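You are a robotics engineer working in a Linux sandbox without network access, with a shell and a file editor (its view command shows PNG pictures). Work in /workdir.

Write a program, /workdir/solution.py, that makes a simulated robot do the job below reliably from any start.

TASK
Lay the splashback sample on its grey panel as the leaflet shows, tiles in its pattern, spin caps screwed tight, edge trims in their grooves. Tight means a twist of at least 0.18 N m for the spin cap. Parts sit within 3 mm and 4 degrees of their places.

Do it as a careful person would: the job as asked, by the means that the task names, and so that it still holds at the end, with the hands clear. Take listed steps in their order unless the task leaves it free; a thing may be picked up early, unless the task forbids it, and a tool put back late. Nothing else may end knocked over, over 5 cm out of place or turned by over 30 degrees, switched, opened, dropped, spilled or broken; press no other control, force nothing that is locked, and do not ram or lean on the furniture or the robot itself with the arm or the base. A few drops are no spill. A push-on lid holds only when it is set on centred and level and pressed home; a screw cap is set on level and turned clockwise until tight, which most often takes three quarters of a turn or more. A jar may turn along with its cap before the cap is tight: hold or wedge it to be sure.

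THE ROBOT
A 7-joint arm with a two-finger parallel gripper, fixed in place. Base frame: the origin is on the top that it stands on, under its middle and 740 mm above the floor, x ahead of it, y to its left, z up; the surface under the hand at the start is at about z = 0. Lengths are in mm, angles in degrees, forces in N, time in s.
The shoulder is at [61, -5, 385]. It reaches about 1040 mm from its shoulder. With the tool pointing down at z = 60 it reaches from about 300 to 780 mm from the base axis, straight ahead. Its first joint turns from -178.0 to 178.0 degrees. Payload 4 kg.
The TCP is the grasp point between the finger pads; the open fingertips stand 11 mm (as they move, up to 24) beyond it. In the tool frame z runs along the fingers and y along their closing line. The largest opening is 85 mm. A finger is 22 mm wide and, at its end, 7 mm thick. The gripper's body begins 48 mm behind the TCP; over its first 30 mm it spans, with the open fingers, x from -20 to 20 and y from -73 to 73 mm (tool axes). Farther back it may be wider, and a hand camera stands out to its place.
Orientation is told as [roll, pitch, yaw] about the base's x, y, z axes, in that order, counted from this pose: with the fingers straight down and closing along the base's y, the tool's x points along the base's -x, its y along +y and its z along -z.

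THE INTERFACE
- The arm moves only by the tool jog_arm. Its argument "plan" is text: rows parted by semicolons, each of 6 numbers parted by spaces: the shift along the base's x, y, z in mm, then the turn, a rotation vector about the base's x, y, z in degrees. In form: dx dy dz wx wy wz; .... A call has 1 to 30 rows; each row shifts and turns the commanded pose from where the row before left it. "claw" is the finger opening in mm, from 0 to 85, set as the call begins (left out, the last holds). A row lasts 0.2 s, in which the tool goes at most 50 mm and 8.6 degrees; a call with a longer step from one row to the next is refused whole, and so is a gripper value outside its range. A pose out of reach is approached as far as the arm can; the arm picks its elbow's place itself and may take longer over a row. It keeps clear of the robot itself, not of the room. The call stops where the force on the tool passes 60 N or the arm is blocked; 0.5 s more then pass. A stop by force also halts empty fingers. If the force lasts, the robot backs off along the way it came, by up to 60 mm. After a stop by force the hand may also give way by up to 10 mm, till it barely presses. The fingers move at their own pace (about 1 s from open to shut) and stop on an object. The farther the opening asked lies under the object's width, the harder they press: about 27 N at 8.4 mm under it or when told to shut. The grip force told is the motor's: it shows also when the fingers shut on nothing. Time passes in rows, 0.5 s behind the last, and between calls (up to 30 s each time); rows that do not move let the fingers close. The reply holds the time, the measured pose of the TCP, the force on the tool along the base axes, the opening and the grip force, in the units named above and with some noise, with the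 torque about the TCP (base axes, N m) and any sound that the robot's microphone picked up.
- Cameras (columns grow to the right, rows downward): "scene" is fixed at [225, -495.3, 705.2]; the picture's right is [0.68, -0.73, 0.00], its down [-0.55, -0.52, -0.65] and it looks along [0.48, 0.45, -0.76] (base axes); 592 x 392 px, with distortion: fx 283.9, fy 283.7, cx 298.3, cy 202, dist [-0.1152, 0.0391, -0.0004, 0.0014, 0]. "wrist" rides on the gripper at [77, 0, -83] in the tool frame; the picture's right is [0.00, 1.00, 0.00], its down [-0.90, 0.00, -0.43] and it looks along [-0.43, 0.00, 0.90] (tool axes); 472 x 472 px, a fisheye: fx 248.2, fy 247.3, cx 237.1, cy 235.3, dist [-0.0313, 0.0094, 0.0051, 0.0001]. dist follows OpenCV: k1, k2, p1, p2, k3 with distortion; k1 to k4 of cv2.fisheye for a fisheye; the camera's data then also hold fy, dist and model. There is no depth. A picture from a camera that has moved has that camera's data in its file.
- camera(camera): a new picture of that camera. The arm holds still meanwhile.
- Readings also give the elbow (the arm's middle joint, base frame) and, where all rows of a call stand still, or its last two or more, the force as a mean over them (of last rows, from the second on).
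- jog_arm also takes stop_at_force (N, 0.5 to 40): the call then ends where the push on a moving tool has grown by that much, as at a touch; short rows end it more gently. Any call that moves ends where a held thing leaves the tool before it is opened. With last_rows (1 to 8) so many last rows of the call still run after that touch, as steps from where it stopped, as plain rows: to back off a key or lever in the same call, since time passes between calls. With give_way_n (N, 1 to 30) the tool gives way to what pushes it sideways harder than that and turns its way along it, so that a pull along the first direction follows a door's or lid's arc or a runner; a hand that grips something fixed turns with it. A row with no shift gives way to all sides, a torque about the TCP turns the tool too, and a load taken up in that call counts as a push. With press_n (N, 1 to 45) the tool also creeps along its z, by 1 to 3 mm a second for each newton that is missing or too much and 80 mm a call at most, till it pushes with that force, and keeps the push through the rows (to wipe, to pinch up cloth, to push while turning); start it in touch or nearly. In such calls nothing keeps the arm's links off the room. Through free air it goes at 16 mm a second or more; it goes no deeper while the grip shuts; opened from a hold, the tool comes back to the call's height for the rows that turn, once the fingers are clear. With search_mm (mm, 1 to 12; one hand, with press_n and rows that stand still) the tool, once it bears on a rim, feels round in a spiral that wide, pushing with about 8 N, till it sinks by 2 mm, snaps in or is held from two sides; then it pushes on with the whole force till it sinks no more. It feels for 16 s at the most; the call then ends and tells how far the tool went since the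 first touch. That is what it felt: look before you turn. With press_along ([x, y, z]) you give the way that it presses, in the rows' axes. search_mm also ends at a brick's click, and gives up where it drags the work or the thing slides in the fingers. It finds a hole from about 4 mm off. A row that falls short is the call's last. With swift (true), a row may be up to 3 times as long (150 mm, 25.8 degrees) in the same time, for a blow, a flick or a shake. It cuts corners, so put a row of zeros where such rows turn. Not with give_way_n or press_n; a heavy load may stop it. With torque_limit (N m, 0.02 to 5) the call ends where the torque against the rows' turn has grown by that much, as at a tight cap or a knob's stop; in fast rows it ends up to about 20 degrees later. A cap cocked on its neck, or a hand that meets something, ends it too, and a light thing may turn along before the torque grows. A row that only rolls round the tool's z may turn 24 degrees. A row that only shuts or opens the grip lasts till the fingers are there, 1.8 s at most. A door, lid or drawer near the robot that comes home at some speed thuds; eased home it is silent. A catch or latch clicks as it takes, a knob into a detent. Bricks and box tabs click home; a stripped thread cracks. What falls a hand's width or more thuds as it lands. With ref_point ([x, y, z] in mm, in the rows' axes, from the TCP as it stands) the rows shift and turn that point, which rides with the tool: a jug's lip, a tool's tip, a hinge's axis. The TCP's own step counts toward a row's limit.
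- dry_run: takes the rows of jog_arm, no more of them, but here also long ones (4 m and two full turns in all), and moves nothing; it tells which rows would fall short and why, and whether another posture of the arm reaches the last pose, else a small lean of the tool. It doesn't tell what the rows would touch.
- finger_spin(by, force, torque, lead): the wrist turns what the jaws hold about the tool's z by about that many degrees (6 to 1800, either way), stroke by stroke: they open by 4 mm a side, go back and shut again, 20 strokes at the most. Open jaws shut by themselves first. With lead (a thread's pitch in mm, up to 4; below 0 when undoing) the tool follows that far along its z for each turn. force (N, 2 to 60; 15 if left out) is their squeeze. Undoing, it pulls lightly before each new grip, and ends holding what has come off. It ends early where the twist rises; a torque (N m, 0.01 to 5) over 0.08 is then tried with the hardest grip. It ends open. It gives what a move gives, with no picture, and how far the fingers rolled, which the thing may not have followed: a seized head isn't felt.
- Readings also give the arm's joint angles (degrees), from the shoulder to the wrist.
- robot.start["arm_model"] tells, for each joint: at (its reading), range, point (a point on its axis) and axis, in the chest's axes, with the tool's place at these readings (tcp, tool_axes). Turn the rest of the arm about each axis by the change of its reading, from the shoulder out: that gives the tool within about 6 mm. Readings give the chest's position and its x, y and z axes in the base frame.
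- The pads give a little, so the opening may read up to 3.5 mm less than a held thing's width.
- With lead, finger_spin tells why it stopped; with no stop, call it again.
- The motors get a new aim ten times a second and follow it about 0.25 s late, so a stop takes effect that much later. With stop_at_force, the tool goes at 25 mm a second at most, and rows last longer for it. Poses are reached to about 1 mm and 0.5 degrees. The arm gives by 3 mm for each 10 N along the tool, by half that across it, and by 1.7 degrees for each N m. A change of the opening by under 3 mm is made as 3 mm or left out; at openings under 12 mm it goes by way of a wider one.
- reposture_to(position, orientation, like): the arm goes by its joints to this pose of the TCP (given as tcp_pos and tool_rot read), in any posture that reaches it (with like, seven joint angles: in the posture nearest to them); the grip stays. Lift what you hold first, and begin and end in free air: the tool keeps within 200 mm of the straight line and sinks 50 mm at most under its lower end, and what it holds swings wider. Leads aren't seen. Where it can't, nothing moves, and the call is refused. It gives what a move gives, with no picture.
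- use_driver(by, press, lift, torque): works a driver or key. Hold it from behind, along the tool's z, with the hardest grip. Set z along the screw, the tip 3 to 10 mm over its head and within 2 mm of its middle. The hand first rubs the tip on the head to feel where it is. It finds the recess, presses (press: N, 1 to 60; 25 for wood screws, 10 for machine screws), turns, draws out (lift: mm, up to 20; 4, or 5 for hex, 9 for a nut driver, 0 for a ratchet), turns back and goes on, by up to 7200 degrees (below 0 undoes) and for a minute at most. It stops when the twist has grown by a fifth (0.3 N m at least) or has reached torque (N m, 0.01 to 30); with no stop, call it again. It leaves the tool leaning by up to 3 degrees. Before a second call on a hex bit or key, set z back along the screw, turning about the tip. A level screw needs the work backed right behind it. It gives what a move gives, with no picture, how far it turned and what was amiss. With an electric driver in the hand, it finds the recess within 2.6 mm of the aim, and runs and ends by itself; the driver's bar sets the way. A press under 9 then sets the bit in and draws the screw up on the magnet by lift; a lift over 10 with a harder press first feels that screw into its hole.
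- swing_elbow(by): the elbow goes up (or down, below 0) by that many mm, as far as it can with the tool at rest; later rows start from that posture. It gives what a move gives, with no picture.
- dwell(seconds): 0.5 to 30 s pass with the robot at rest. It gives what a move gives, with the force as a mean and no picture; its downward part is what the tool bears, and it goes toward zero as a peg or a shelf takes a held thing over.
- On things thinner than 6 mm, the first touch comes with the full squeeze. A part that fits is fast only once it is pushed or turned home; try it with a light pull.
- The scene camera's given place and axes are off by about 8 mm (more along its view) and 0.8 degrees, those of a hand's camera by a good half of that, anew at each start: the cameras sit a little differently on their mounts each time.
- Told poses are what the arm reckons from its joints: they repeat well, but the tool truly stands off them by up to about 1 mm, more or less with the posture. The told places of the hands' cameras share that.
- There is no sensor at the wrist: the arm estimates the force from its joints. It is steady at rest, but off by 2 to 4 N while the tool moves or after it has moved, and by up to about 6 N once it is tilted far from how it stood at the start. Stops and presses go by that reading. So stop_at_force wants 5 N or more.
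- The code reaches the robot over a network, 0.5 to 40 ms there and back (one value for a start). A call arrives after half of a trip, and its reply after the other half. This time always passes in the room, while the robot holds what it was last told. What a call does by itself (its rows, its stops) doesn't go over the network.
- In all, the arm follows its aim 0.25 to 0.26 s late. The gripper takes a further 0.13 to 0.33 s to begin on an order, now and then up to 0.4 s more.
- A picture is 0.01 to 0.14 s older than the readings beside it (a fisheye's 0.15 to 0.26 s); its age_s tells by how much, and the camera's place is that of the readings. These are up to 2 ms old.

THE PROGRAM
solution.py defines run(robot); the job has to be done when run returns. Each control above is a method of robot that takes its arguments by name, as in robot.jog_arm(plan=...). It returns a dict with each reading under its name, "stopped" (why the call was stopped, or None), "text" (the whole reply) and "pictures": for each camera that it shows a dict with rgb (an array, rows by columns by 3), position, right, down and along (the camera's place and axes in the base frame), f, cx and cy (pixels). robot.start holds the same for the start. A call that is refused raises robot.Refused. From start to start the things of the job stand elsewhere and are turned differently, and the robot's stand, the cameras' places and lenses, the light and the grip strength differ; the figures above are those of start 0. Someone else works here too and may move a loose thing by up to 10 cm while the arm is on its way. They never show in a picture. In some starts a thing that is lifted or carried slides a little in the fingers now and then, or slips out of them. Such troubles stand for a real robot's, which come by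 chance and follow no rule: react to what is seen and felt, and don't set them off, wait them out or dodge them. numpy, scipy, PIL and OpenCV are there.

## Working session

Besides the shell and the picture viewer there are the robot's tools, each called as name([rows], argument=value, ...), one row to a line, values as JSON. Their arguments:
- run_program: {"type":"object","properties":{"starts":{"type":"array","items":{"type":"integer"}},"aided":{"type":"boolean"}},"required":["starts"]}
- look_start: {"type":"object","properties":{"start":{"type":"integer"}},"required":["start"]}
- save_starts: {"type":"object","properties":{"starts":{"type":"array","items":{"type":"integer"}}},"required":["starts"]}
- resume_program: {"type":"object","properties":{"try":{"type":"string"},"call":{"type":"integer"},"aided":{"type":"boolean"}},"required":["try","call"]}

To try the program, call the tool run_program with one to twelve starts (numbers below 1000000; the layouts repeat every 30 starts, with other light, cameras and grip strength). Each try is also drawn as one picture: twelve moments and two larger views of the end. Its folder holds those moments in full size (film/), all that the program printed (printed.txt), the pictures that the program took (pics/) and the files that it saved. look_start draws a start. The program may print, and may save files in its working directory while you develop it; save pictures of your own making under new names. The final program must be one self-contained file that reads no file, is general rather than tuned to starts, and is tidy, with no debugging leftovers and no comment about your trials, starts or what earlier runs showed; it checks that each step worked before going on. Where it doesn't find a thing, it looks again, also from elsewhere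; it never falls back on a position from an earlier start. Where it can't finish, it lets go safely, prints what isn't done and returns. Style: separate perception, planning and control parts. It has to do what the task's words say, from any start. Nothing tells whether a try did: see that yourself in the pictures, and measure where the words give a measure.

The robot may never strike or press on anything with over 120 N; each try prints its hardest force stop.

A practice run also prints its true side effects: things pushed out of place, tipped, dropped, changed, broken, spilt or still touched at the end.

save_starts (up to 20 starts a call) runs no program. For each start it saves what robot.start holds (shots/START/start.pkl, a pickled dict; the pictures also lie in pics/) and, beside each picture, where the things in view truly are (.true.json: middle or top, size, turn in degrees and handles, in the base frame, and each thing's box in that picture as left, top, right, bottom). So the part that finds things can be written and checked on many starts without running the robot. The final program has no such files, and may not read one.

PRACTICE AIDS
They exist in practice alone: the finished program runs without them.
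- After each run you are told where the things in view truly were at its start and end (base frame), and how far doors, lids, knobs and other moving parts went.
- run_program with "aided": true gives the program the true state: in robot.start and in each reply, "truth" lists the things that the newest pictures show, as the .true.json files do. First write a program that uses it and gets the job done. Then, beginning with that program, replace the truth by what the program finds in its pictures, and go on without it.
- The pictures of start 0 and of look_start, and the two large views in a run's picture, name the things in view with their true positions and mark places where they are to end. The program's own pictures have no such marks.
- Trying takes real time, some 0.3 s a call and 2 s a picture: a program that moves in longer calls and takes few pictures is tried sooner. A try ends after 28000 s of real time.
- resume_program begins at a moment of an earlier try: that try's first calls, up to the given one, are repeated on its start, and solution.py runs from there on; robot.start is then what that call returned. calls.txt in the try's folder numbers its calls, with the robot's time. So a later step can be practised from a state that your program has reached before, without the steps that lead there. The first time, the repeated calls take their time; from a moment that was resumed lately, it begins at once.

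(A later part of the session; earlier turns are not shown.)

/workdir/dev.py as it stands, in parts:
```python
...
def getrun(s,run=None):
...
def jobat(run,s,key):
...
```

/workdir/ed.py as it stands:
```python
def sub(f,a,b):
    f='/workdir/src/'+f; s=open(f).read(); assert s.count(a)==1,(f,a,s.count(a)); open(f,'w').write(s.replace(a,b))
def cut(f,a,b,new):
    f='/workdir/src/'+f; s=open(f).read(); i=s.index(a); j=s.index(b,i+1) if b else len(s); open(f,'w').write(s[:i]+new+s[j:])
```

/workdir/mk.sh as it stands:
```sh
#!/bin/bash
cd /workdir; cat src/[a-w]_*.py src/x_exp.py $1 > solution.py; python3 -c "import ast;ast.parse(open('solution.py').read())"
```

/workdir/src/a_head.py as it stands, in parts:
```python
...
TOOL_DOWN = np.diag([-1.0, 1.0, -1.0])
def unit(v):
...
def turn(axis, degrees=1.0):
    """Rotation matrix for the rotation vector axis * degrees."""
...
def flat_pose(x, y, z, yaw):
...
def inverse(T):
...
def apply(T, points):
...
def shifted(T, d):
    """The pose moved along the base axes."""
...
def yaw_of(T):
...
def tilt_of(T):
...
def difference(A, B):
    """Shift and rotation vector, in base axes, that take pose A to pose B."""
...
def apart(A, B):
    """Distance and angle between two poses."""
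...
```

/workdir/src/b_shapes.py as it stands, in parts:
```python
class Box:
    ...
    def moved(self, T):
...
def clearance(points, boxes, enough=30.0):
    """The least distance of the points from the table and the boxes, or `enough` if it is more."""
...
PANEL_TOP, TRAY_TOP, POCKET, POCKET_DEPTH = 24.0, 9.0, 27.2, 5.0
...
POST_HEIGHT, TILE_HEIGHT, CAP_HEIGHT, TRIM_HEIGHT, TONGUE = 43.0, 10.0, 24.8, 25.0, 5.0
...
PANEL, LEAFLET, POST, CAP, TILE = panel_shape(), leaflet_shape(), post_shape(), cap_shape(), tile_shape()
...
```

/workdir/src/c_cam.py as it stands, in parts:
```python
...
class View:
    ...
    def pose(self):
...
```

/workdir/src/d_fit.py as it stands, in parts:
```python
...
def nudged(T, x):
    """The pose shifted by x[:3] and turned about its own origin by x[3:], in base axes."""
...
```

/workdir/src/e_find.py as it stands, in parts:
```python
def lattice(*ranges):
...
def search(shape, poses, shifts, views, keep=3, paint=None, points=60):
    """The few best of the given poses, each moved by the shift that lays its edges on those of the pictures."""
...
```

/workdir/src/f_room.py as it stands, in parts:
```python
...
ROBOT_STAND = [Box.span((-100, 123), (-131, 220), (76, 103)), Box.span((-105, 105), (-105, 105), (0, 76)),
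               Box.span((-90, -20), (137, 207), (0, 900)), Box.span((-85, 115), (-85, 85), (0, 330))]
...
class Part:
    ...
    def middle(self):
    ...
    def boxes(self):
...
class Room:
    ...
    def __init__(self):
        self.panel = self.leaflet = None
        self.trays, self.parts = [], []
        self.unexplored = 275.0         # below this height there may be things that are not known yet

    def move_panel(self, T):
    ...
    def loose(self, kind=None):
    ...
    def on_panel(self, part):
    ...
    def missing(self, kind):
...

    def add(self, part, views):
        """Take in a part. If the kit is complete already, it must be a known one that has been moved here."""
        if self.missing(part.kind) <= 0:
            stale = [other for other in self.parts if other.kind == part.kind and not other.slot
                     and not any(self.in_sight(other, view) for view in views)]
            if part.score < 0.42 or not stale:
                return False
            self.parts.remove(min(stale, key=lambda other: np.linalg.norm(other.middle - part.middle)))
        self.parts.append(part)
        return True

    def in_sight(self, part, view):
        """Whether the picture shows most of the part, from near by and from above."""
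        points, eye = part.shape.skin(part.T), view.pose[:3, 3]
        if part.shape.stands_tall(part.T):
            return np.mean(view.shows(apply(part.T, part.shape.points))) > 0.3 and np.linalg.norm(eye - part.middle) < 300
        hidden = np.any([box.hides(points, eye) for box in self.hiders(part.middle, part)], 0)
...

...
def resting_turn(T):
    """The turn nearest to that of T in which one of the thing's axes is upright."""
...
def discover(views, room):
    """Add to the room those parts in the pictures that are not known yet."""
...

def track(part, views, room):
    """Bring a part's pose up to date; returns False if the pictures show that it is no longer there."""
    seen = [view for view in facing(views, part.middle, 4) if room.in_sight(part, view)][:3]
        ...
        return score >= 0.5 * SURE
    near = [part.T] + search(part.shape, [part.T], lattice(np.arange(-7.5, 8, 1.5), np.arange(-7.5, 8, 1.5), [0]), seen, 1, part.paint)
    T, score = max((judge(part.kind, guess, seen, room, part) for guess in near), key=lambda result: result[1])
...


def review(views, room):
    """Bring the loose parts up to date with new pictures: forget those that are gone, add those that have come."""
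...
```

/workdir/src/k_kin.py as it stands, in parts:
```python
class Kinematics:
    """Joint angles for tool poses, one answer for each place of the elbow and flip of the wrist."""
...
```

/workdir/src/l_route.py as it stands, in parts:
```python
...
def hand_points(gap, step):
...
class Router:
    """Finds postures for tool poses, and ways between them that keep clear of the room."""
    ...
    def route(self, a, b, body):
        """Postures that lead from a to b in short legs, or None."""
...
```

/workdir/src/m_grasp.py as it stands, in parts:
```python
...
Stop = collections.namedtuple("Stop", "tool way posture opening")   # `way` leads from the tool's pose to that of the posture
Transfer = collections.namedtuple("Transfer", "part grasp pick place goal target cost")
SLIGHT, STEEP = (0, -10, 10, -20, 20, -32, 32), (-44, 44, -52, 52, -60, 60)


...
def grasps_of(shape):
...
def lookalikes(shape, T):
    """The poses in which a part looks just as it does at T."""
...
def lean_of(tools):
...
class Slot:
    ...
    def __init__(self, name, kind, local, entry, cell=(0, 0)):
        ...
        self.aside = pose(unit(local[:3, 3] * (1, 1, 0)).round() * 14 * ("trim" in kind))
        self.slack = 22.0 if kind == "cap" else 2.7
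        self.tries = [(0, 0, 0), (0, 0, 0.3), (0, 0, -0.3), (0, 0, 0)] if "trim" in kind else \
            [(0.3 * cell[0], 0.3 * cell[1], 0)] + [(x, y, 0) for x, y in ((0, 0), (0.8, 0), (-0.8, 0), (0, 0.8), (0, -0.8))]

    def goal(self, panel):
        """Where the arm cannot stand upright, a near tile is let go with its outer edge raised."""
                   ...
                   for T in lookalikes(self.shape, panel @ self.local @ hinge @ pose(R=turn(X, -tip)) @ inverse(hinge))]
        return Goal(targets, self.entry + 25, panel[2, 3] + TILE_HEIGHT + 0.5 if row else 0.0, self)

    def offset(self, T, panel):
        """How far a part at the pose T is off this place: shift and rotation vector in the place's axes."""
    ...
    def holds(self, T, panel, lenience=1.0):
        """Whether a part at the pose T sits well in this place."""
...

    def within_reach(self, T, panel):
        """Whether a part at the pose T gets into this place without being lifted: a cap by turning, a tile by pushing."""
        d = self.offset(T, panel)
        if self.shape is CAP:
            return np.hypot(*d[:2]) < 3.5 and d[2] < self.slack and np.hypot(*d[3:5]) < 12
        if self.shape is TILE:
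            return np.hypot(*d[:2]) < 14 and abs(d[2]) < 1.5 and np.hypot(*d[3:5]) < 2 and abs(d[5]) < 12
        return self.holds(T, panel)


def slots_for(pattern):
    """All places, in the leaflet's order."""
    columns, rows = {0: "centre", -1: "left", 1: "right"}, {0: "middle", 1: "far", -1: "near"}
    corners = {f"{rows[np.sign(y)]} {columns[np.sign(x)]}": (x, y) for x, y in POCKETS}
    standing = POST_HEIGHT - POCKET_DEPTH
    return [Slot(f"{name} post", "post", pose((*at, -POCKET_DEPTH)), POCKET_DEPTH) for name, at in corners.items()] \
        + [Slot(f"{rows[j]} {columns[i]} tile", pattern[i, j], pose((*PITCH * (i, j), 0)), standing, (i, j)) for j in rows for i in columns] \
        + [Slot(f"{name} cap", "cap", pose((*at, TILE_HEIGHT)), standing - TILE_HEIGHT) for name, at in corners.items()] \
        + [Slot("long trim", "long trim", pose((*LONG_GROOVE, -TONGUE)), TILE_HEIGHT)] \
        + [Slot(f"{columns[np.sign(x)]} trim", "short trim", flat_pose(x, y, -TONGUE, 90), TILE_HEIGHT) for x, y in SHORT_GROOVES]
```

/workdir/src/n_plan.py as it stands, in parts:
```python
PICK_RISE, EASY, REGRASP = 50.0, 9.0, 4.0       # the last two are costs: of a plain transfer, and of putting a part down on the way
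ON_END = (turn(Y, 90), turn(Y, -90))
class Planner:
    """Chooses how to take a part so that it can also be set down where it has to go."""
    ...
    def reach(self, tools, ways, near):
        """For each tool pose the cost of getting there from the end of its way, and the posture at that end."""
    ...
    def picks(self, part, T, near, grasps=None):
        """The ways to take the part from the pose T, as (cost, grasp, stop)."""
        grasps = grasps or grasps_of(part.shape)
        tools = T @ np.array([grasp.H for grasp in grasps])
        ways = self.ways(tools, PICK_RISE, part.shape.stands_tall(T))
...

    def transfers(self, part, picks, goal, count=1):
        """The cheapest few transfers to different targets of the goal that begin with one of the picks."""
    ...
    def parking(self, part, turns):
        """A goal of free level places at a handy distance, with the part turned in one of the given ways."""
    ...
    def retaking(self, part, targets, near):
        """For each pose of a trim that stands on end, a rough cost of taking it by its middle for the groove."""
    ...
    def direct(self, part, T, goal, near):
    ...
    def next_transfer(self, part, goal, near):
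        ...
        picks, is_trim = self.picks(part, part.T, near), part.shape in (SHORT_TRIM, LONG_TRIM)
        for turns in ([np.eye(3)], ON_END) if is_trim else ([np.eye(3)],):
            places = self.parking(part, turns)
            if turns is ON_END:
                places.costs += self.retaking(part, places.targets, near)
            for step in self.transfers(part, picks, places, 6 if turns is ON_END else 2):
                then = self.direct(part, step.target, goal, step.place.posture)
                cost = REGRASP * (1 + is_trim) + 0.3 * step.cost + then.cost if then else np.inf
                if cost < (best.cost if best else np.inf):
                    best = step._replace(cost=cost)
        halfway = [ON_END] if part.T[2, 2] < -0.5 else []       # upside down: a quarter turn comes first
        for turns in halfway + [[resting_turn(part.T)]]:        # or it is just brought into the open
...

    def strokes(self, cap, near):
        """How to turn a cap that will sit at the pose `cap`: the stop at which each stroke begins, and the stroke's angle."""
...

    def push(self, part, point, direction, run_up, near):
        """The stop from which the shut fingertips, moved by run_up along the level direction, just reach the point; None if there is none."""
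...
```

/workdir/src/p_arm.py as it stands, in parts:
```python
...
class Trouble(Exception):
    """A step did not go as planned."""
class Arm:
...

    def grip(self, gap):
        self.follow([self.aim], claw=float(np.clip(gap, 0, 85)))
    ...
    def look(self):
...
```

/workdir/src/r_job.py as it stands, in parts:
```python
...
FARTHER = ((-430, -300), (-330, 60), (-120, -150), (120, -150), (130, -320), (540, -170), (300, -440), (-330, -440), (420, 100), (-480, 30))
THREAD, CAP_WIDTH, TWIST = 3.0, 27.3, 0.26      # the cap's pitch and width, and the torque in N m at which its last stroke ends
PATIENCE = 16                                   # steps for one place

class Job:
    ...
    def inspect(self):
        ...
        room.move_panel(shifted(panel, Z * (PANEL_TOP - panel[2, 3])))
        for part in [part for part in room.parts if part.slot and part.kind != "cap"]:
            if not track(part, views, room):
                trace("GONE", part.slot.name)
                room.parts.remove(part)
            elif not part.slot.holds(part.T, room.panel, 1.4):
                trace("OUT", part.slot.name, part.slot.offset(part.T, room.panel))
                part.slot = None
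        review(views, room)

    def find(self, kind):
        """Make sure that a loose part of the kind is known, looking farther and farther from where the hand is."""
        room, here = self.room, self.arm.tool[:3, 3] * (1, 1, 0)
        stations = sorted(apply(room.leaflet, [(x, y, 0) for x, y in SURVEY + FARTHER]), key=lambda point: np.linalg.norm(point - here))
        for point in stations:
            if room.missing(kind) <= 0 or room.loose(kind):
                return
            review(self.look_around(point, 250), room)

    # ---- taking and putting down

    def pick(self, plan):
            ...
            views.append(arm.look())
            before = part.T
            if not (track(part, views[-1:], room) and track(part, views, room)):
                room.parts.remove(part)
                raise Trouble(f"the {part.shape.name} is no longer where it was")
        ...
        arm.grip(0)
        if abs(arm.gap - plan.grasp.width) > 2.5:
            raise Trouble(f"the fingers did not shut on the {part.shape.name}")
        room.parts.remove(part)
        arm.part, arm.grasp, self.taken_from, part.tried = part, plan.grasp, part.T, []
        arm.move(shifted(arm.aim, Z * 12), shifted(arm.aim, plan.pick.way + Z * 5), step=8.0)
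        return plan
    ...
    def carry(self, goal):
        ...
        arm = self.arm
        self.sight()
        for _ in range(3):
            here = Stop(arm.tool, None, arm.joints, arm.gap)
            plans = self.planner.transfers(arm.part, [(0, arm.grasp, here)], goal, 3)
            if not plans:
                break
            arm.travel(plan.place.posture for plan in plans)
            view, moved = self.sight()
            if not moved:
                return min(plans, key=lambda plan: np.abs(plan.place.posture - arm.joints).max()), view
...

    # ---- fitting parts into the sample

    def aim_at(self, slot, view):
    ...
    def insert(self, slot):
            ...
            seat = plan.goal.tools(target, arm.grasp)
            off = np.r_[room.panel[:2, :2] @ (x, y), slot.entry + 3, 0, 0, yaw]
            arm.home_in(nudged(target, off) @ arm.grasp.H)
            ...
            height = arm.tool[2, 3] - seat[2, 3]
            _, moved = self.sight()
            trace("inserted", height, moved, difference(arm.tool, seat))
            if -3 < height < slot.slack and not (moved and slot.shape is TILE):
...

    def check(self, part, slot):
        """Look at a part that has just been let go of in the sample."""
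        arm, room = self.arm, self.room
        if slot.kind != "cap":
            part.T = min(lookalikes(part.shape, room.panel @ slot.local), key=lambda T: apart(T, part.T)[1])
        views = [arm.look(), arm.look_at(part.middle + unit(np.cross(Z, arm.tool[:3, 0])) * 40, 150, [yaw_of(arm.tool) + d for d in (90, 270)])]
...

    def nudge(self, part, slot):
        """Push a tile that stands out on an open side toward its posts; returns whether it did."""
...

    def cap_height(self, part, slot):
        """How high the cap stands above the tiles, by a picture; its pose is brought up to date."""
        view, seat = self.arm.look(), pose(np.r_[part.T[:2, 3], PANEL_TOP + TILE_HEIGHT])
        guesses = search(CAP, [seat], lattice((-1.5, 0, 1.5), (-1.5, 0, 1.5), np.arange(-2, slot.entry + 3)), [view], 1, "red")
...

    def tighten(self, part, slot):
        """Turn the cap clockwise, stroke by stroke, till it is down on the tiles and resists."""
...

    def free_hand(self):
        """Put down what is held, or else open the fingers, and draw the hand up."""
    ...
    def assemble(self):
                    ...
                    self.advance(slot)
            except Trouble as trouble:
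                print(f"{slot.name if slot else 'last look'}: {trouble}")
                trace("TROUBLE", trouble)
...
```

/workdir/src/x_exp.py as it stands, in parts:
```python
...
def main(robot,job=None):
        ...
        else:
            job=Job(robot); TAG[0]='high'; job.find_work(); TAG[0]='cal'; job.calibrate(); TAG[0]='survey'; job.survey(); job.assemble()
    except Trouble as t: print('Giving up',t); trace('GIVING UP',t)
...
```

View /workdir/v/a.png

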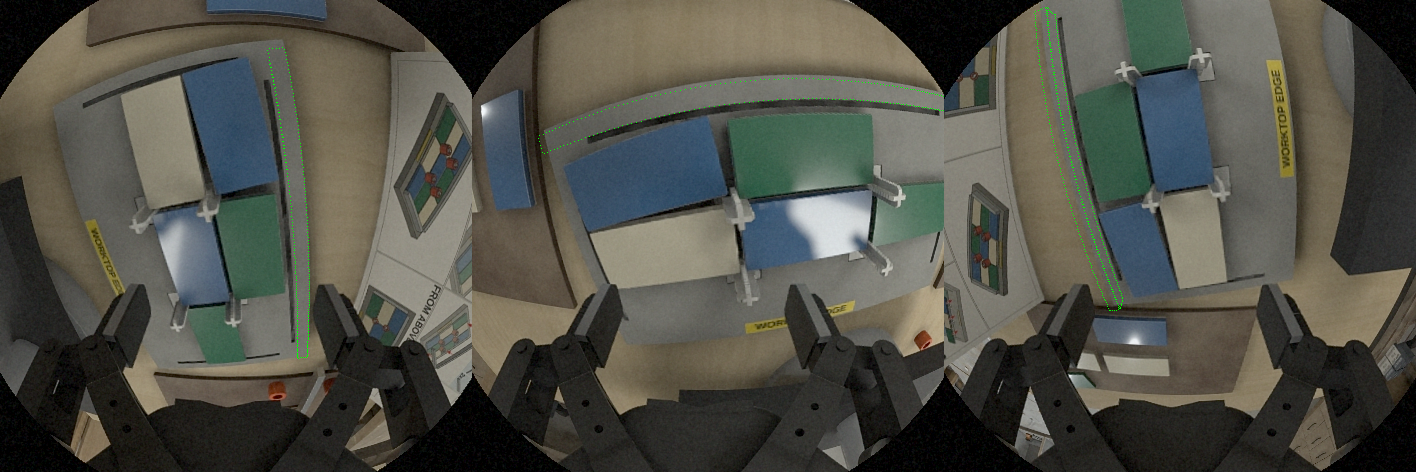

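```bash
cd /workdir && cat > /tmp/e.py <<'E'
import sys; sys.path.insert(0,'/workdir')
from ed import *
# room
sub('f_room.py',"        self.trays, self.parts = [], []\n","        self.trays, self.parts = [], []\n        self.phantoms = []              # what looked like a part on the panel, though the fingers found nothing there\n")
cut('f_room.py',"    def add(self","    def in_sight",'''    def add(self, part, views):
        """Take in a part. If the kit is complete already, it must be a known one that has been moved here from near by."""
        def distance(other):
            return np.linalg.norm(other.middle - part.middle)

        if any(other.kind == part.kind and distance(other) < 15 for other in self.phantoms):
            return False
        if self.missing(part.kind) <= 0:
            stale = [other for other in self.loose(part.kind) if distance(other) < 130 and not any(self.in_sight(other, view) for view in views)]
            if part.score < 0.42 or not stale:
                return False
            self.parts.remove(min(stale, key=distance))
        self.parts.append(part)
        return True

''')
# slots
sub('m_grasp.py','''Transfer = collections.namedtuple("Transfer", "part grasp pick place goal target cost")\n''','''Transfer = collections.namedtuple("Transfer", "part grasp pick place goal target cost")
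Drag = collections.namedtuple("Drag", "part stop shift")\n''')
sub('m_grasp.py',"panel[2, 3] + TILE_HEIGHT + 0.5 if row else 0.0, self)","panel[2, 3] + 0.5 + TILE_HEIGHT * abs(row), self)")
sub('m_grasp.py','''self.slack = 22.0 if kind == "cap" else 2.7''','''self.slack = {CAP: 22.0, TILE: 11.0, POST: 2.7}.get(self.shape, 1.2)''')
cut('m_grasp.py','''        self.tries = ''','''    def goal''','''        along = [(0, 0, 0), (0.9, 0, 0), (-0.9, 0, 0), (0, 0, 0.3), (0, 0, -0.3)]
        around = [(0.3 * cell[0], 0.3 * cell[1], 0), (0, 0, 0), (0.8, 0, 0), (-0.8, 0, 0), (0, 0.8, 0), (0, -0.8, 0)]
        self.tries = along if "trim" in kind else around         # offsets x, y, yaw in the place's axes

''')
cut('m_grasp.py','''    def within_reach''','''def slots_for''','''    def within_reach(self, T, panel):
        """Whether a part at the pose T gets into this place without being lifted: a cap by turning, a tile by pushing."""
        d = self.offset(T, panel)
        aside, tilt = np.hypot(*apply(inverse(panel @ self.local) @ T, self.shape.middle)[:2]), np.hypot(*d[3:5])
        if self.shape is CAP:
            return aside < 7 and d[2] < self.slack + 3 and tilt < 25
        if self.shape is TILE:
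            return (aside < 14 and abs(d[2]) < 1.5 and tilt < 2 and abs(d[5]) < 12) or (aside < 4 and d[2] < 15 and tilt < 18 and abs(d[5]) < 4)
        return self.holds(T, panel)

    def correction(self, T, panel):
        """The push that a tile at the pose T still needs, as (point, direction, run-up); None if it sits well.

        One that is stuck between its posts is pressed down, and one that stands out on an open side is pushed toward them.
        """
        place, half = panel @ self.local, TILE.boxes[0].half
        local = nudged(np.eye(4), self.offset(T, panel))
        spots = lattice((-30, 0, 30), (-8, 0, 8), [TILE_HEIGHT])
        rise = apply(local, spots)[:, 2] - TILE_HEIGHT
        if rise.max() > 1.5:
            return apply(place, spots[np.argmax(rise - np.abs(spots[:, :2]).sum(1) / 60)] - Z * 2), -Z, rise.max() + 9
        for axis in np.flatnonzero(self.cell):
            out, side = np.eye(3)[axis] * self.cell[axis], np.eye(3)[1 - axis]
            corners = apply(local, [out * half + s * side * half for s in (-1, 1)]) @ out - half[axis]
            if corners.max() > (1.8 if axis == 1 and self.cell[1] < 0 else 0.9):
                along = np.clip(corners[1] - corners[0], -1, 1) * 0.45 * half[1 - axis]
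                return apply(place, out * (half[axis] - 0.3) + side * along + Z * 2.5), -place[:3, :3] @ out, corners.max() + 5
        return None


''')
# planner
sub('n_plan.py','''        grasps = grasps or grasps_of(part.shape)
''','''        rising = np.concatenate([apply(shifted(T, Z * rise), part.shape.points) for rise in (8, 30, PICK_RISE)])
        above = ROBOT_STAND + [box for other in self.room.loose() if other is not part for box in other.boxes()]
        if clearance(rising, above) < -2:
            return []
        grasps = grasps or grasps_of(part.shape)
''')
sub('n_plan.py','''        for turns in ([np.eye(3)], ON_END) if is_trim else ([np.eye(3)],):
            places = self.parking(part, turns)
            if turns is ON_END:
                places.costs += self.retaking(part, places.targets, near)
            for step in self.transfers(part, picks, places, 6 if turns is ON_END else 2):
                then = self.direct(part, step.target, goal, step.place.posture)
                cost = REGRASP * (1 + is_trim) + 0.3 * step.cost + then.cost if then else np.inf
''','''        for turns in ([np.eye(3)], ON_END) if is_trim else ([np.eye(3)],):
            places = self.parking(part, turns)
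            if turns is ON_END:
                places.costs += self.retaking(part, places.targets, near)
            for step in self.transfers(part, picks, places, 6 if turns is ON_END else 2):
                then = self.direct(part, step.target, goal, step.place.posture)
                cost = REGRASP * (1 + 2 * is_trim) + 0.3 * step.cost + then.cost if then else np.inf
''')
cut('n_plan.py','''        halfway = [ON_END]''','''    def strokes''','''        if not best and part.T[2, 2] < -0.5:        # upside down: a quarter turn comes first
            best = next(iter(self.transfers(part, picks, self.parking(part, ON_END))), None)
        return best

    def aside(self, part, near):
        """A transfer that just brings the part into the open; None if there is none."""
        return next(iter(self.transfers(part, self.picks(part, part.T, near), self.parking(part, [resting_turn(part.T)]))), None)

    def drag(self, part, near):
        """A short slide under the shut fingertips, after which a flat part can be taken; None if there is none."""
        points, obstacles = apply(part.T, part.shape.points), self.room.obstacles(part)
        top = np.r_[part.middle[:2], points[np.hypot(*(points - part.middle)[:, :2].T) < 12, 2].max()]
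        room = min(clearance(points + Z * 2.5, obstacles), 1) - 0.7
        for distance, heading in itertools.product((25, 50, 75, 105), (90, 270, 60, 120, 240, 300, 30, 150, 210, 330, 0, 180)):
            shift = unit(part.T[:3, 0] * (1, 1, 0)) @ turn(Z, heading) * distance
            if all(clearance(points + Z * 2.5 + shift * share, obstacles) > room for share in np.linspace(0.1, 1, 10)) \\
                    and len(self.picks(part, shifted(part.T, shift), near)) > 8:
                stop = self.push(part, top, -Z, 10, near, shift)
                if stop:
                    return Drag(part, stop, shift)
        return None

    def freeing(self, parts, near):
        """A step that makes room round one of the parts: a neighbour is carried off, or else something flat is slid; None if there is none."""
        points = np.concatenate([apply(part.T, part.shape.points) for part in parts])
        gaps = {other: clearance(points + Z * 100, [box.moved(pose(Z * 100)) for box in other.boxes()]) for other in self.room.loose()}
        close = sorted((other for other in gaps if other not in parts and gaps[other] < 16), key=gaps.get)
        flat = [part for part in parts + close if part.shape not in (POST, CAP) and np.ptp(part.shape.points @ part.T[2, :3]) < 30]
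        steps = itertools.chain((self.aside(part, near) for part in parts + close), (self.drag(part, near) for part in flat))
        return next(filter(None, steps), None)

    def next_step(self, slot, near):
        """The next transfer or drag toward filling the slot; None if there is none. What lies loose on the panel is seen to first."""
        room, goal = self.room, slot.goal(self.room.panel)
        for part in filter(room.on_panel, room.loose()):
            step = (part.kind == slot.kind and self.next_transfer(part, goal, near)) or self.aside(part, near)
            if step or clearance(apply(room.panel @ slot.local, slot.shape.points), part.boxes()) < 0:
                return step or self.freeing([part], near)
        parts = room.loose(slot.kind)
        easiest = min(filter(None, (self.direct(part, part.T, goal, near) for part in parts)), key=lambda plan: plan.cost, default=None)
        steps = (self.next_transfer(part, goal, near) for part in ([easiest.part] if easiest else parts))
        return next(filter(None, steps), None) or (self.freeing(parts, near) if parts else None)

''')
cut('n_plan.py','''    def push(self''',None,'''    def push(self, part, point, direction, run_up, near, onward=np.zeros(3)):
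        """The stop from which the shut fingertips, moved by run_up along the direction, just reach the point; None if there is none.

        From there they must also have room to go on by the shift `onward`.
        """
        heading, options = yaw_of(part.T) if direction[2] else np.degrees(np.arctan2(direction[1], direction[0])), []
        for yaw, ahead, aside in itertools.product((0, 90, 180, 270), (0, -15, -30, 15, 30), (0, -15, 15, -30, 30, -45, 45)):
            R = turn(Z, heading) @ turn(Y, -ahead) @ turn(X, aside) @ turn(Z, yaw) @ TOOL_DOWN
            points = hand_points(0, 2.0) @ R.T
            points = points[points[:, 2] < points[:, 2].min() + TILE_HEIGHT - 2.5]
            front = points[points @ direction > np.max(points @ direction) - 0.3].mean(0)
            options.append(pose(point - direction * run_up - np.r_[front[:2], points[:, 2].min()], R))
        tools = np.array(options)
        costs, postures = self.reach(tools, Z * PICK_RISE, near)
        costs += lean_of(tools) / 8
        for n in np.argsort(costs)[:np.isfinite(costs).sum()]:
            stop, _ = self.stop(None, 0, tools[n], Z * PICK_RISE, postures[n], (0,), 1.0)
            ends = np.array([shifted(tools[n], direction * run_up + onward * share) for share in (0, 0.5, 1)])
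            if stop and np.isfinite(self.kinematics.postures(ends)[1].min(1)).all() \\
                    and all(self.stop(part, 0, end, stop.way, stop.posture, (0,), 0.0)[0] for end in ends):
                return stop
        return None
''')
# job
sub('r_job.py',"THREAD, CAP_WIDTH, TWIST = 3.0, 27.3, 0.26      # the cap's pitch and width, and the torque in N m at which its last stroke ends\nPATIENCE = 16 ","THREAD, CAP_WIDTH, TWIST = 3.0, 27.3, 0.35      # the cap's pitch and width, and the torque in N m at which its last strokes end\nPATIENCE = 20 ")
cut('r_job.py','''        for part in [part for part in room.parts if part.slot and part.kind != "cap"]:''','''    def find(self''','''        for part in [part for part in room.parts if part.slot and part.kind != "cap"]:
            if not (track(part, views, room) and part.slot.holds(part.T, room.panel)):
                trace("DOUBT", part.slot.name, part.slot.offset(part.T, room.panel))
                part.T = room.panel @ part.slot.local
                if not track(part, self.look_around(part.middle, 170), room):
                    trace("GONE", part.slot.name)
                    room.parts.remove(part)
                elif not part.slot.holds(part.T, room.panel, 1.15):
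                    trace("OUT", part.slot.name, part.slot.offset(part.T, room.panel))
                    part.slot = None
            if part.slot:
                part.T = room.panel @ part.slot.local
        review(views, room)

''')
sub('r_job.py','''            review(self.look_around(point, 250), room)
''','''            review(self.look_around(point, 250), room)
        room.phantoms.clear()
''')
sub('r_job.py','''        if abs(arm.gap - plan.grasp.width) > 2.5:
            raise''','''        if abs(arm.gap - plan.grasp.width) > 2.5:
            if arm.gap < 2 and part.paint == "grey" and room.on_panel(part):
                room.parts.remove(part)
                room.phantoms.append(part)
            raise''')
sub('r_job.py','''    # ---- fitting parts into the sample
''','''    def poke(self, stop, way, force, onward=None):
        """From the stop, push along the way with the shut fingertips, and draw back. With `onward`, what they press on is slid that far first."""
        arm = self.arm
        arm.grip(0)
        arm.travel([stop.posture])
        arm.move(shifted(stop.tool, Z * 20))
        arm.home_in(stop.tool)
        arm.feel(way, force, 1.5)
        if onward is not None:
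            arm.wipe(onward)
        arm.move(shifted(arm.aim, -way), shifted(arm.aim, stop.way - way), step=8.0)
        arm.grip(85)

    def drag(self, plan):
        """Slide a part to where it can be taken."""
        part, before = plan.part, plan.part.T
        if not track(part, self.look_around(part.middle, 170), self.room) or apart(before, part.T)[0] > 6:
            raise Trouble(f"the {part.shape.name} is no longer where it was")
        self.poke(plan.stop, -Z * 14, 6.0, plan.shift)
        part.T = shifted(part.T, plan.shift)
        trace("dragged", part.kind, plan.shift, part.middle)
        review(self.look_around(part.middle), self.room)
        trace("after drag", [(p.middle.round(1), true_near(p.middle)) for p in self.room.loose(part.kind)])

    # ---- fitting parts into the sample
''')
sub('r_job.py',"off = np.r_[room.panel[:2, :2] @ (x, y), slot.entry + 3, 0, 0, yaw]","off = np.r_[(room.panel @ slot.local)[:2, :2] @ (x, y), slot.entry + 3, 0, 0, yaw]")
cut('r_job.py','''            _, moved = self.sight()
            trace("inserted"''','''    def check''','''            self.sight()
            trace("inserted", height, difference(arm.tool, seat), slot.offset(arm.part.T, room.panel))
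            if -3.5 < height < slot.slack:
                self.check(self.release(plan.place), slot)
                return
            arm.move(shifted(arm.aim, Z * (slot.entry + 9 - height)), step=6.0)
        raise Trouble(f"the {slot.name} does not go in")

''')
sub('r_job.py','''            view, moved = self.sight()
            target =''','''            view, _ = self.sight()
            target =''')
sub('r_job.py','''        if slot.kind != "cap":
            part.T = min(''','''        if slot.shape is CAP:
            self.cap_height(part, slot)
            return
        if slot.shape is not TILE or tilt_of(part.T) < 25:
            part.T = min(''')
sub('r_job.py','''        if slot.shape is not TILE or tilt_of(part.T) < 25:
            part.T = min(''','''        part.T = min(''')
cut('r_job.py','''    def nudge(self''','''    def cap_height''','''    def align(self, part, slot):
        """Push a tile that lies nearly in its place till it sits well."""
        for _ in range(5):
            push = slot.within_reach(part.T, self.room.panel) and slot.correction(part.T, self.room.panel)
            stop = push and self.planner.push(part, *push, self.arm.joints)
            trace("nudge", push, stop and lean_of(stop.tool))
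            if not stop:
                return
            _, direction, run_up = push
            self.poke(stop, direction * run_up, 16.0 if direction[2] else 8.0)
            self.check(part, slot)

''')
sub('r_job.py',"view, seat = self.arm.look(), pose(np.r_[part.T[:2, 3], PANEL_TOP + TILE_HEIGHT])","view, seat = self.arm.look(), self.room.panel @ slot.local")
cut('r_job.py','''    def tighten''','''    def free_hand''','''    def stroke(self, start, centre, sweep, opening, **limit):
        """Turn the cap by one stroke and go back with open fingers; returns how far it was turned."""
        def along(angle):
            return flat_pose(*(centre - Z * THREAD * angle / 360), -angle) @ inverse(pose(centre)) @ start

        arm = self.arm
        arm.grip(0)
        if abs(arm.gap - CAP_WIDTH) > 2.5:
            raise Trouble("the fingers did not shut on the cap")
        stopped = arm.follow([along(a) for a in np.linspace(0, sweep, sweep // 6 + 1)[1:]], turn_step=8.0, **limit)
        turned = float(np.clip(-difference(start, arm.aim)[5], 0, sweep - 1)) if stopped else sweep
        trace("stroke", turned, arm.state["torque"])
        arm.grip(opening)
        arm.follow([along(a) for a in np.linspace(turned, 0, int(turned / 7.5) + 2)[1:]], turn_step=8.0)
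        return turned

    def tighten(self, part, slot):
        """Turn the cap clockwise till it is down on the tiles, and either resists twice in a row or has been turned well past that."""
        arm, seat = self.arm, self.room.panel @ slot.local
        stop, sweep = self.planner.strokes(seat, arm.joints)
        if not stop:
            raise Trouble("the cap is out of reach for turning")
        arm.grip(stop.opening + 8)
        arm.travel([stop.posture])
        arm.move(shifted(stop.tool, Z * 12))
        arm.home_in(stop.tool)
        start, centre = arm.aim, seat[:3, 3] + (arm.aim - stop.tool)[:3, 3]
        height = self.cap_height(part, slot)
        for _ in range(6):
            last = height < 6
            left, resisted = 360 * (height + 2.5 if last else min(height - 4, 2 * THREAD)) / THREAD, 0
            while left > 0 and resisted < 2:
                turned = self.stroke(start, centre, sweep, stop.opening, **{"torque_limit": TWIST} if last else {})
                left, resisted = left - turned, resisted + 1 if turned < sweep else 0
            height = self.cap_height(part, slot)
            if last and height < 3:
                arm.grip(stop.opening + 8)
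                arm.move(shifted(arm.aim, stop.way))
                part.T = seat
                return
        raise Trouble("the cap does not go down")

    # ---- the job, step by step

    def advance(self, slot):
        """Take one step toward filling the slot."""
        room = self.room
        for part in room.loose(slot.kind):
            if slot.within_reach(part.T, room.panel):
                if slot.shape is CAP:
                    self.tighten(part, slot)
                if slot.shape is TILE:
                    self.align(part, slot)
                if slot.holds(part.T, room.panel):
                    part.T, part.slot = room.panel @ slot.local, slot
                    return
        self.find(slot.kind)
        plan = self.planner.next_step(slot, self.arm.joints)
        if not plan:
            raise Trouble(f"no {slot.shape.name} was found that can be taken")
        if isinstance(plan, Drag):
            return self.drag(plan)
        trace("plan", plan.cost, "slot" if plan.goal.slot else "park", lean_of(plan.pick.tool), lean_of(plan.place.tool), plan.grasp.width)
        plan = self.pick(plan)
        return self.insert(slot) if plan.goal.slot else self.put_down(plan.goal)

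''')
sub('r_job.py',"            except Trouble as trouble:\n                print(f\"{slot.name if","            except (Trouble, self.arm.robot.Refused) as trouble:\n                print(f\"{slot.name if")
sub('p_arm.py','''    def grip(self''','''    def wipe(self, shift):
        """Move by the level shift while pressing down."""
        self.follow([self.aim, self.aim, self.aim, self.aim, shifted(self.aim, shift)], 3.0, press_n=10.0, press_along=[0, 0, -1])
        self.aim = self.tool

    def grip(self''')
E
python3 /tmp/e.py && sed -n '/def check/,/def align/p' src/r_job.py; cat t4.py | head -30
```

```text
    def check(self, part, slot):
        """Look at a part that has just been let go of in the sample."""
        arm, room = self.arm, self.room
        if slot.shape is CAP:
            self.cap_height(part, slot)
            return
        part.T = min(lookalikes(part.shape, room.panel @ slot.local), key=lambda T: apart(T, part.T)[1])
        views = [arm.look(), arm.look_at(part.middle + unit(np.cross(Z, arm.tool[:3, 0])) * 40, 150, [yaw_of(arm.tool) + d for d in (90, 270)])]
        panel, score = track_panel(views, room)
        if score > SURE:
            room.move_panel(shifted(panel, Z * (PANEL_TOP - panel[2, 3])))
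        if not track(part, views, room):
            room.parts.remove(part)
            raise Trouble(f"the {slot.name} is not in its place")
        trace("RESULT", slot.name, part.score, slot.offset(part.T, room.panel), part.middle, true_near(part.middle, slot.name.split()[-1]))

    def align(self, part, slot):
from dev import *
for s in (6,27):
    job=None; job=jobat('014',s,'far left cap'); L=job.log; out=[]
    for i,l in enumerate(L):
        if 'cap' in l['tag'] and 33<l['state']['finger_gap']<50 and l['state']['grip_force']<5:
            sl=[x for x in job.slots if x.name==l['tag']][0]; seat=pose((job.room.panel@sl.local)[:3,3]); view=job.view(i)
            guesses = search(CAP, [seat], lattice((-1.5, 0, 1.5), (-1.5, 0, 1.5), np.arange(-2, sl.entry + 3)), [view], 1, "red")
            T, score = best_fit(CAP, guesses, [view], free=np.eye(6)[:3], stiffness=np.array([1, 1, 0.02]))
            out.append('%.1f(%.2f)'%(T[2,3]-seat[2,3],score))
    print(' '.join(out))
```

```bash
cd /workdir && cat > /tmp/e.py <<'E'
import sys; sys.path.insert(0,'/workdir')
from ed import *
sub('f_room.py','''def track(part, views, room):
    """Bring a part's pose up to date; returns''','''def track(part, views, room, also=()):
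    """Bring a part's pose up to date, looking near it and near the poses `also`; returns''')
sub('f_room.py',"near = [part.T] + search(","near = [part.T, *also] + search(")
sub('r_job.py','''        part.T = min(lookalikes(part.shape, room.panel @ slot.local), key=lambda T: apart(T, part.T)[1])
''','''        before = part.T
        part.T = min(lookalikes(part.shape, room.panel @ slot.local), key=lambda T: apart(T, before)[1])
''')
sub('r_job.py','''        if not track(part, views, room):
            room.parts.remove(part)
            raise Trouble(f"the {slot.name} is not in its place")''','''        if not track(part, views, room, [before]):
            room.parts.remove(part)
            raise Trouble(f"the {slot.name} is not in its place")''')
sub('r_job.py',"if -3.5 < height < slot.slack:","if -3.5 < height < slot.slack or (slot.shape is TILE and height < 11 and slot.within_reach(arm.part.T, room.panel)):")
sub('m_grasp.py',"{CAP: 22.0, TILE: 11.0, POST: 2.7}.get(self.shape, 1.2)",'22.0 if kind == "cap" else 1.2 if "trim" in kind else 2.7')
E
python3 /tmp/e.py; python3 t4.py; python3 - <<'E'
import pickle
for s in (0,30,60,1,31,61,2,32):
    d=pickle.load(open(f'/workdir/shots/{s}/start.pkl','rb')); print(s,d['tcp_pos'],d['joint angles'])
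E
cat > tp.py <<'E'
from td import *
PAT={(-1, -1): 'green', (-1, 0): 'cream', (-1, 1): 'blue', (0, -1): 'cream', (0, 0): 'blue', (0, 1): 'green', (1, -1): 'blue', (1, 0): 'green', (1, 1): 'cream'}
def simulate(s,room,verbose=True,only=''):
    st=load(s%30); pl=Planner(Router(Kinematics(st),room)); q=np.array(st['joint angles'])
    for slot in slots_for(PAT):
        if any(p.slot and p.slot.name==slot.name for p in room.parts): continue
        p=None
        for k in range(6 if only in slot.name else 0):
            t=time.time(); r=pl.next_step(slot,q)
            if not r: print(s,slot.name,'NONE',[(p.middle.round(),round(tilt_of(p.T))) for p in room.loose(slot.kind)],'%.1fs'%(time.time()-t)); break
            if isinstance(r,Drag): print(s,slot.name,'DRAG',r.part.kind,r.shift.round(),round(lean_of(r.stop.tool)),'%.1fs'%(time.time()-t)); r.part.T=shifted(r.part.T,r.shift); q=r.stop.posture; continue
            a,b=r.pick,r.place
            if verbose or not r.goal.slot or r.cost>12: print(s,slot.name,'' if r.goal.slot else 'PARK %s %s'%(r.part.kind,r.target[:3,3].round()),'c %.1f w'%r.cost,r.grasp.width,'tilt %.0f>%.0f lean %.0f %.0f'%(tilt_of(r.part.T),tilt_of(r.target),lean_of(a.tool),lean_of(b.tool)),a.opening,b.opening,'%.1fs'%(time.time()-t))
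            if pl.router.route(q,a.posture,hand_points(85,11.0)) is None: print('   no way to pick')
            room.parts.remove(r.part)
            if pl.router.route(a.posture,b.posture,np.r_[hand_points(round(r.grasp.width),11.0),apply(inverse(r.grasp.H),r.part.shape.points[::3])]) is None: print('   no way to place')
            room.parts.append(r.part)
            q=b.posture; r.part.T=r.target
            if r.goal.slot: p=r.part; break
        if room.loose(slot.kind):
            p=p or room.loose(slot.kind)[0]; p.T,p.slot=room.panel@slot.local,slot
            if slot.kind=='cap' and only in slot.name:
                t=time.time(); stop,sw=pl.strokes(p.T,q)
                if verbose or not stop or lean_of(stop.tool)>1: print('   strokes',stop and (round(lean_of(stop.tool)),stop.posture.round()),sw,'%.1fs'%(time.time()-t))
if __name__=='__main__':
  for s in map(int,sys.argv[1:]):
    R=getrun(s); room,V=build(R); discover(V,room); room.unexplored=0; simulate(s,room,len(sys.argv)==2)
E
cat > t7.py <<'E'
from t8 import *
from tp import simulate
for s in (1,20): simulate(s,loadroom(s)[0],False)
job=jobat('014',23,None); print([(p.kind,p.middle.round()) for p in job.room.loose() if p.shape is TILE]); simulate(23,job.room,False)
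E
python3 t7.py
```

```text
11.9(0.41) 8.8(0.41) 6.7(0.48) 8.3(0.49) 4.0(0.45) 4.8(0.52) 1.3(0.51) 1.1(0.49) 0.8(0.47) 11.2(0.39) 7.7(0.44) 7.7(0.44) 6.8(0.43) 5.9(0.44) 6.2(0.43) 2.9(0.42) 1.3(0.47) 1.4(0.45) 12.2(0.47) 10.8(0.46) 10.8(0.44) 10.2(0.40) 8.3(0.39) 4.3(0.48) 1.0(0.46) 1.0(0.45) 11.0(0.41) 9.2(0.39) 10.0(0.38) 6.3(0.45) 3.4(0.48) 1.3(0.51) -0.9(0.44)
13.5(0.41) 8.0(0.40) 4.8(0.47) 1.8(0.45) 1.8(0.41) 0.9(0.39) 1.8(0.42) 1.9(0.42)
0 [435.4, 214.7, 322.3] [8.3, 24.6, -30.5, 95.2, 13.5, 63.9, 137.6]
30 [262.7, 400.7, 340.1] [58.7, 22.7, -6.2, 90.7, 2.6, 66.8, 114.6]
60 [540.6, -42.6, 340.2] [21.7, 30.4, 43.2, 85.3, -21.3, 72.6, -156.0]
1 [542.0, 150.3, 258.1] [-5.7, 40.5, -39.4, 86.3, 27.5, 63.1, 140.5]
31 [398.6, -212.8, 256.0] [-17.5, 23.2, 20.1, 109.0, -10.3, 49.4, -137.3]
61 [530.0, -97.0, 300.4] [19.9, 35.3, 52.0, 90.1, -29.2, 69.2, -142.4]
2 [479.6, 255.9, 353.5] [18.8, 28.8, -20.2, 80.1, 10.0, 72.7, 140.4]
32 [272.6, 470.2, 276.5] [61.0, 34.8, -7.5, 83.2, 4.8, 62.4, 110.5]
1 near right tile  c 15.0 w 50 tilt 2>4 lean 32 32 72 60 3.8s
   strokes (8, array([ -9.,  43., -46., 138.,  66.,  37., -34.])) 90 0.7s
   strokes (8, array([ 50.,  33.,  -0., 136.,  11.,  18.,  14.])) 60 0.7s
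   strokes (16, array([  49.,   36.,   26.,  140.,  -24.,   24., -137.])) 60 0.7s
1 long trim DRAG long trim [  2. -25.   0.] 0 2.0s
1 long trim PARK long trim [401. 412. 159.] c 26.4 w 25.0 tilt 90>90 lean 20 70 47 41 2.3s
1 right trim PARK short trim [414. 400.  87.] c 27.7 w 25.0 tilt 90>90 lean 20 70 47 41 2.0s
20 near right post PARK post [133. 475.  13.] c 8.6 w 14 tilt 90>90 lean 32 32 36 30 0.7s
20 near right post PARK post [118. 459.   0.] c 11.0 w 14 tilt 90>0 lean 32 58 36 30 0.8s
20 near centre tile DRAG cream [-23.  11.   0.] 0 11.8s
20 long trim PARK long trim [362. 497. 159.] c 26.8 w 25.0 tilt 90>90 lean 20 70 37 41 2.5s
20 right trim PARK short trim [431. 462.  87.] c 27.2 w 25.0 tilt 90>90 lean 32 58 47 41 1.8s
[('green', array([786., 165.,  14.])), ('cream', array([638., 169.,  14.])), ('blue', array([588., 138.,  14.]))]
23 near centre tile PARK blue [369. 261.   0.] c 12.0 w 50 tilt 0>0 lean 44 44 72 66 7.4s
   strokes (8, array([-37.,  43., -46., 139.,  72.,  39., -13.])) 120 0.6s
23 right trim NONE [] 0.0s
```

```bash
cd /workdir && cat > /tmp/e.py <<'E'
import sys; sys.path.insert(0,'/workdir')
from ed import *
sub('r_job.py','''            if -3.5 < height < slot.slack or''','''            if slot.shape is CAP and height < 6:
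                arm.move(shifted(arm.aim, Z * (slot.entry + 15)), step=6.0)
                arm.grasp = arm.grasp._replace(H=pose(Z * CAP_HEIGHT, turn(Y, 180)) @ arm.grasp.H)
                raise Trouble("the cap does not catch on the thread: it is upside down")
            if -3.5 < height < slot.slack or''')
sub('x_exp.py',"job.survey(); job.assemble()","job.survey(); prepare(job); job.assemble()")
open('/workdir/src/x_exp.py','a').write("def prepare(job): pass\n")
E
python3 /tmp/e.py; python3 - <<'E'
import pickle
T={s:pickle.load(open(f'/workdir/shots/{s}/start.pkl','rb'))['tcp_pos'] for s in (31,20,33,27)}
open('/workdir/e6.py','w').write('''
TCP=%r
def prepare(job):
    s=[k for k,v in TCP.items() if np.linalg.norm(np.array(v)-job.arm.robot.start['tcp_pos'])<2]; s=s[0] if s else None
    trace('experiment',s)
    if s in (31,27): job.slots=[x for x in job.slots if 'trim' in x.name]
    if s==33:
        job.slots=[x for x in job.slots if x.name in ('far left post','far left cap','far right post','far right cap')]
        for p in job.room.loose('cap'):
            trace('cap',p.middle,tilt_of(p.T))
            if tilt_of(p.T)<10: p.T=p.T@pose(Z*CAP_HEIGHT,turn(Y,180))
        job.room.parts=[p for p in job.room.parts if p.kind!='cap' or tilt_of(p.T)>170]
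def run(robot): main(robot)
'''%T)
E
./mk.sh e6.py
```

```text
(no output)
```

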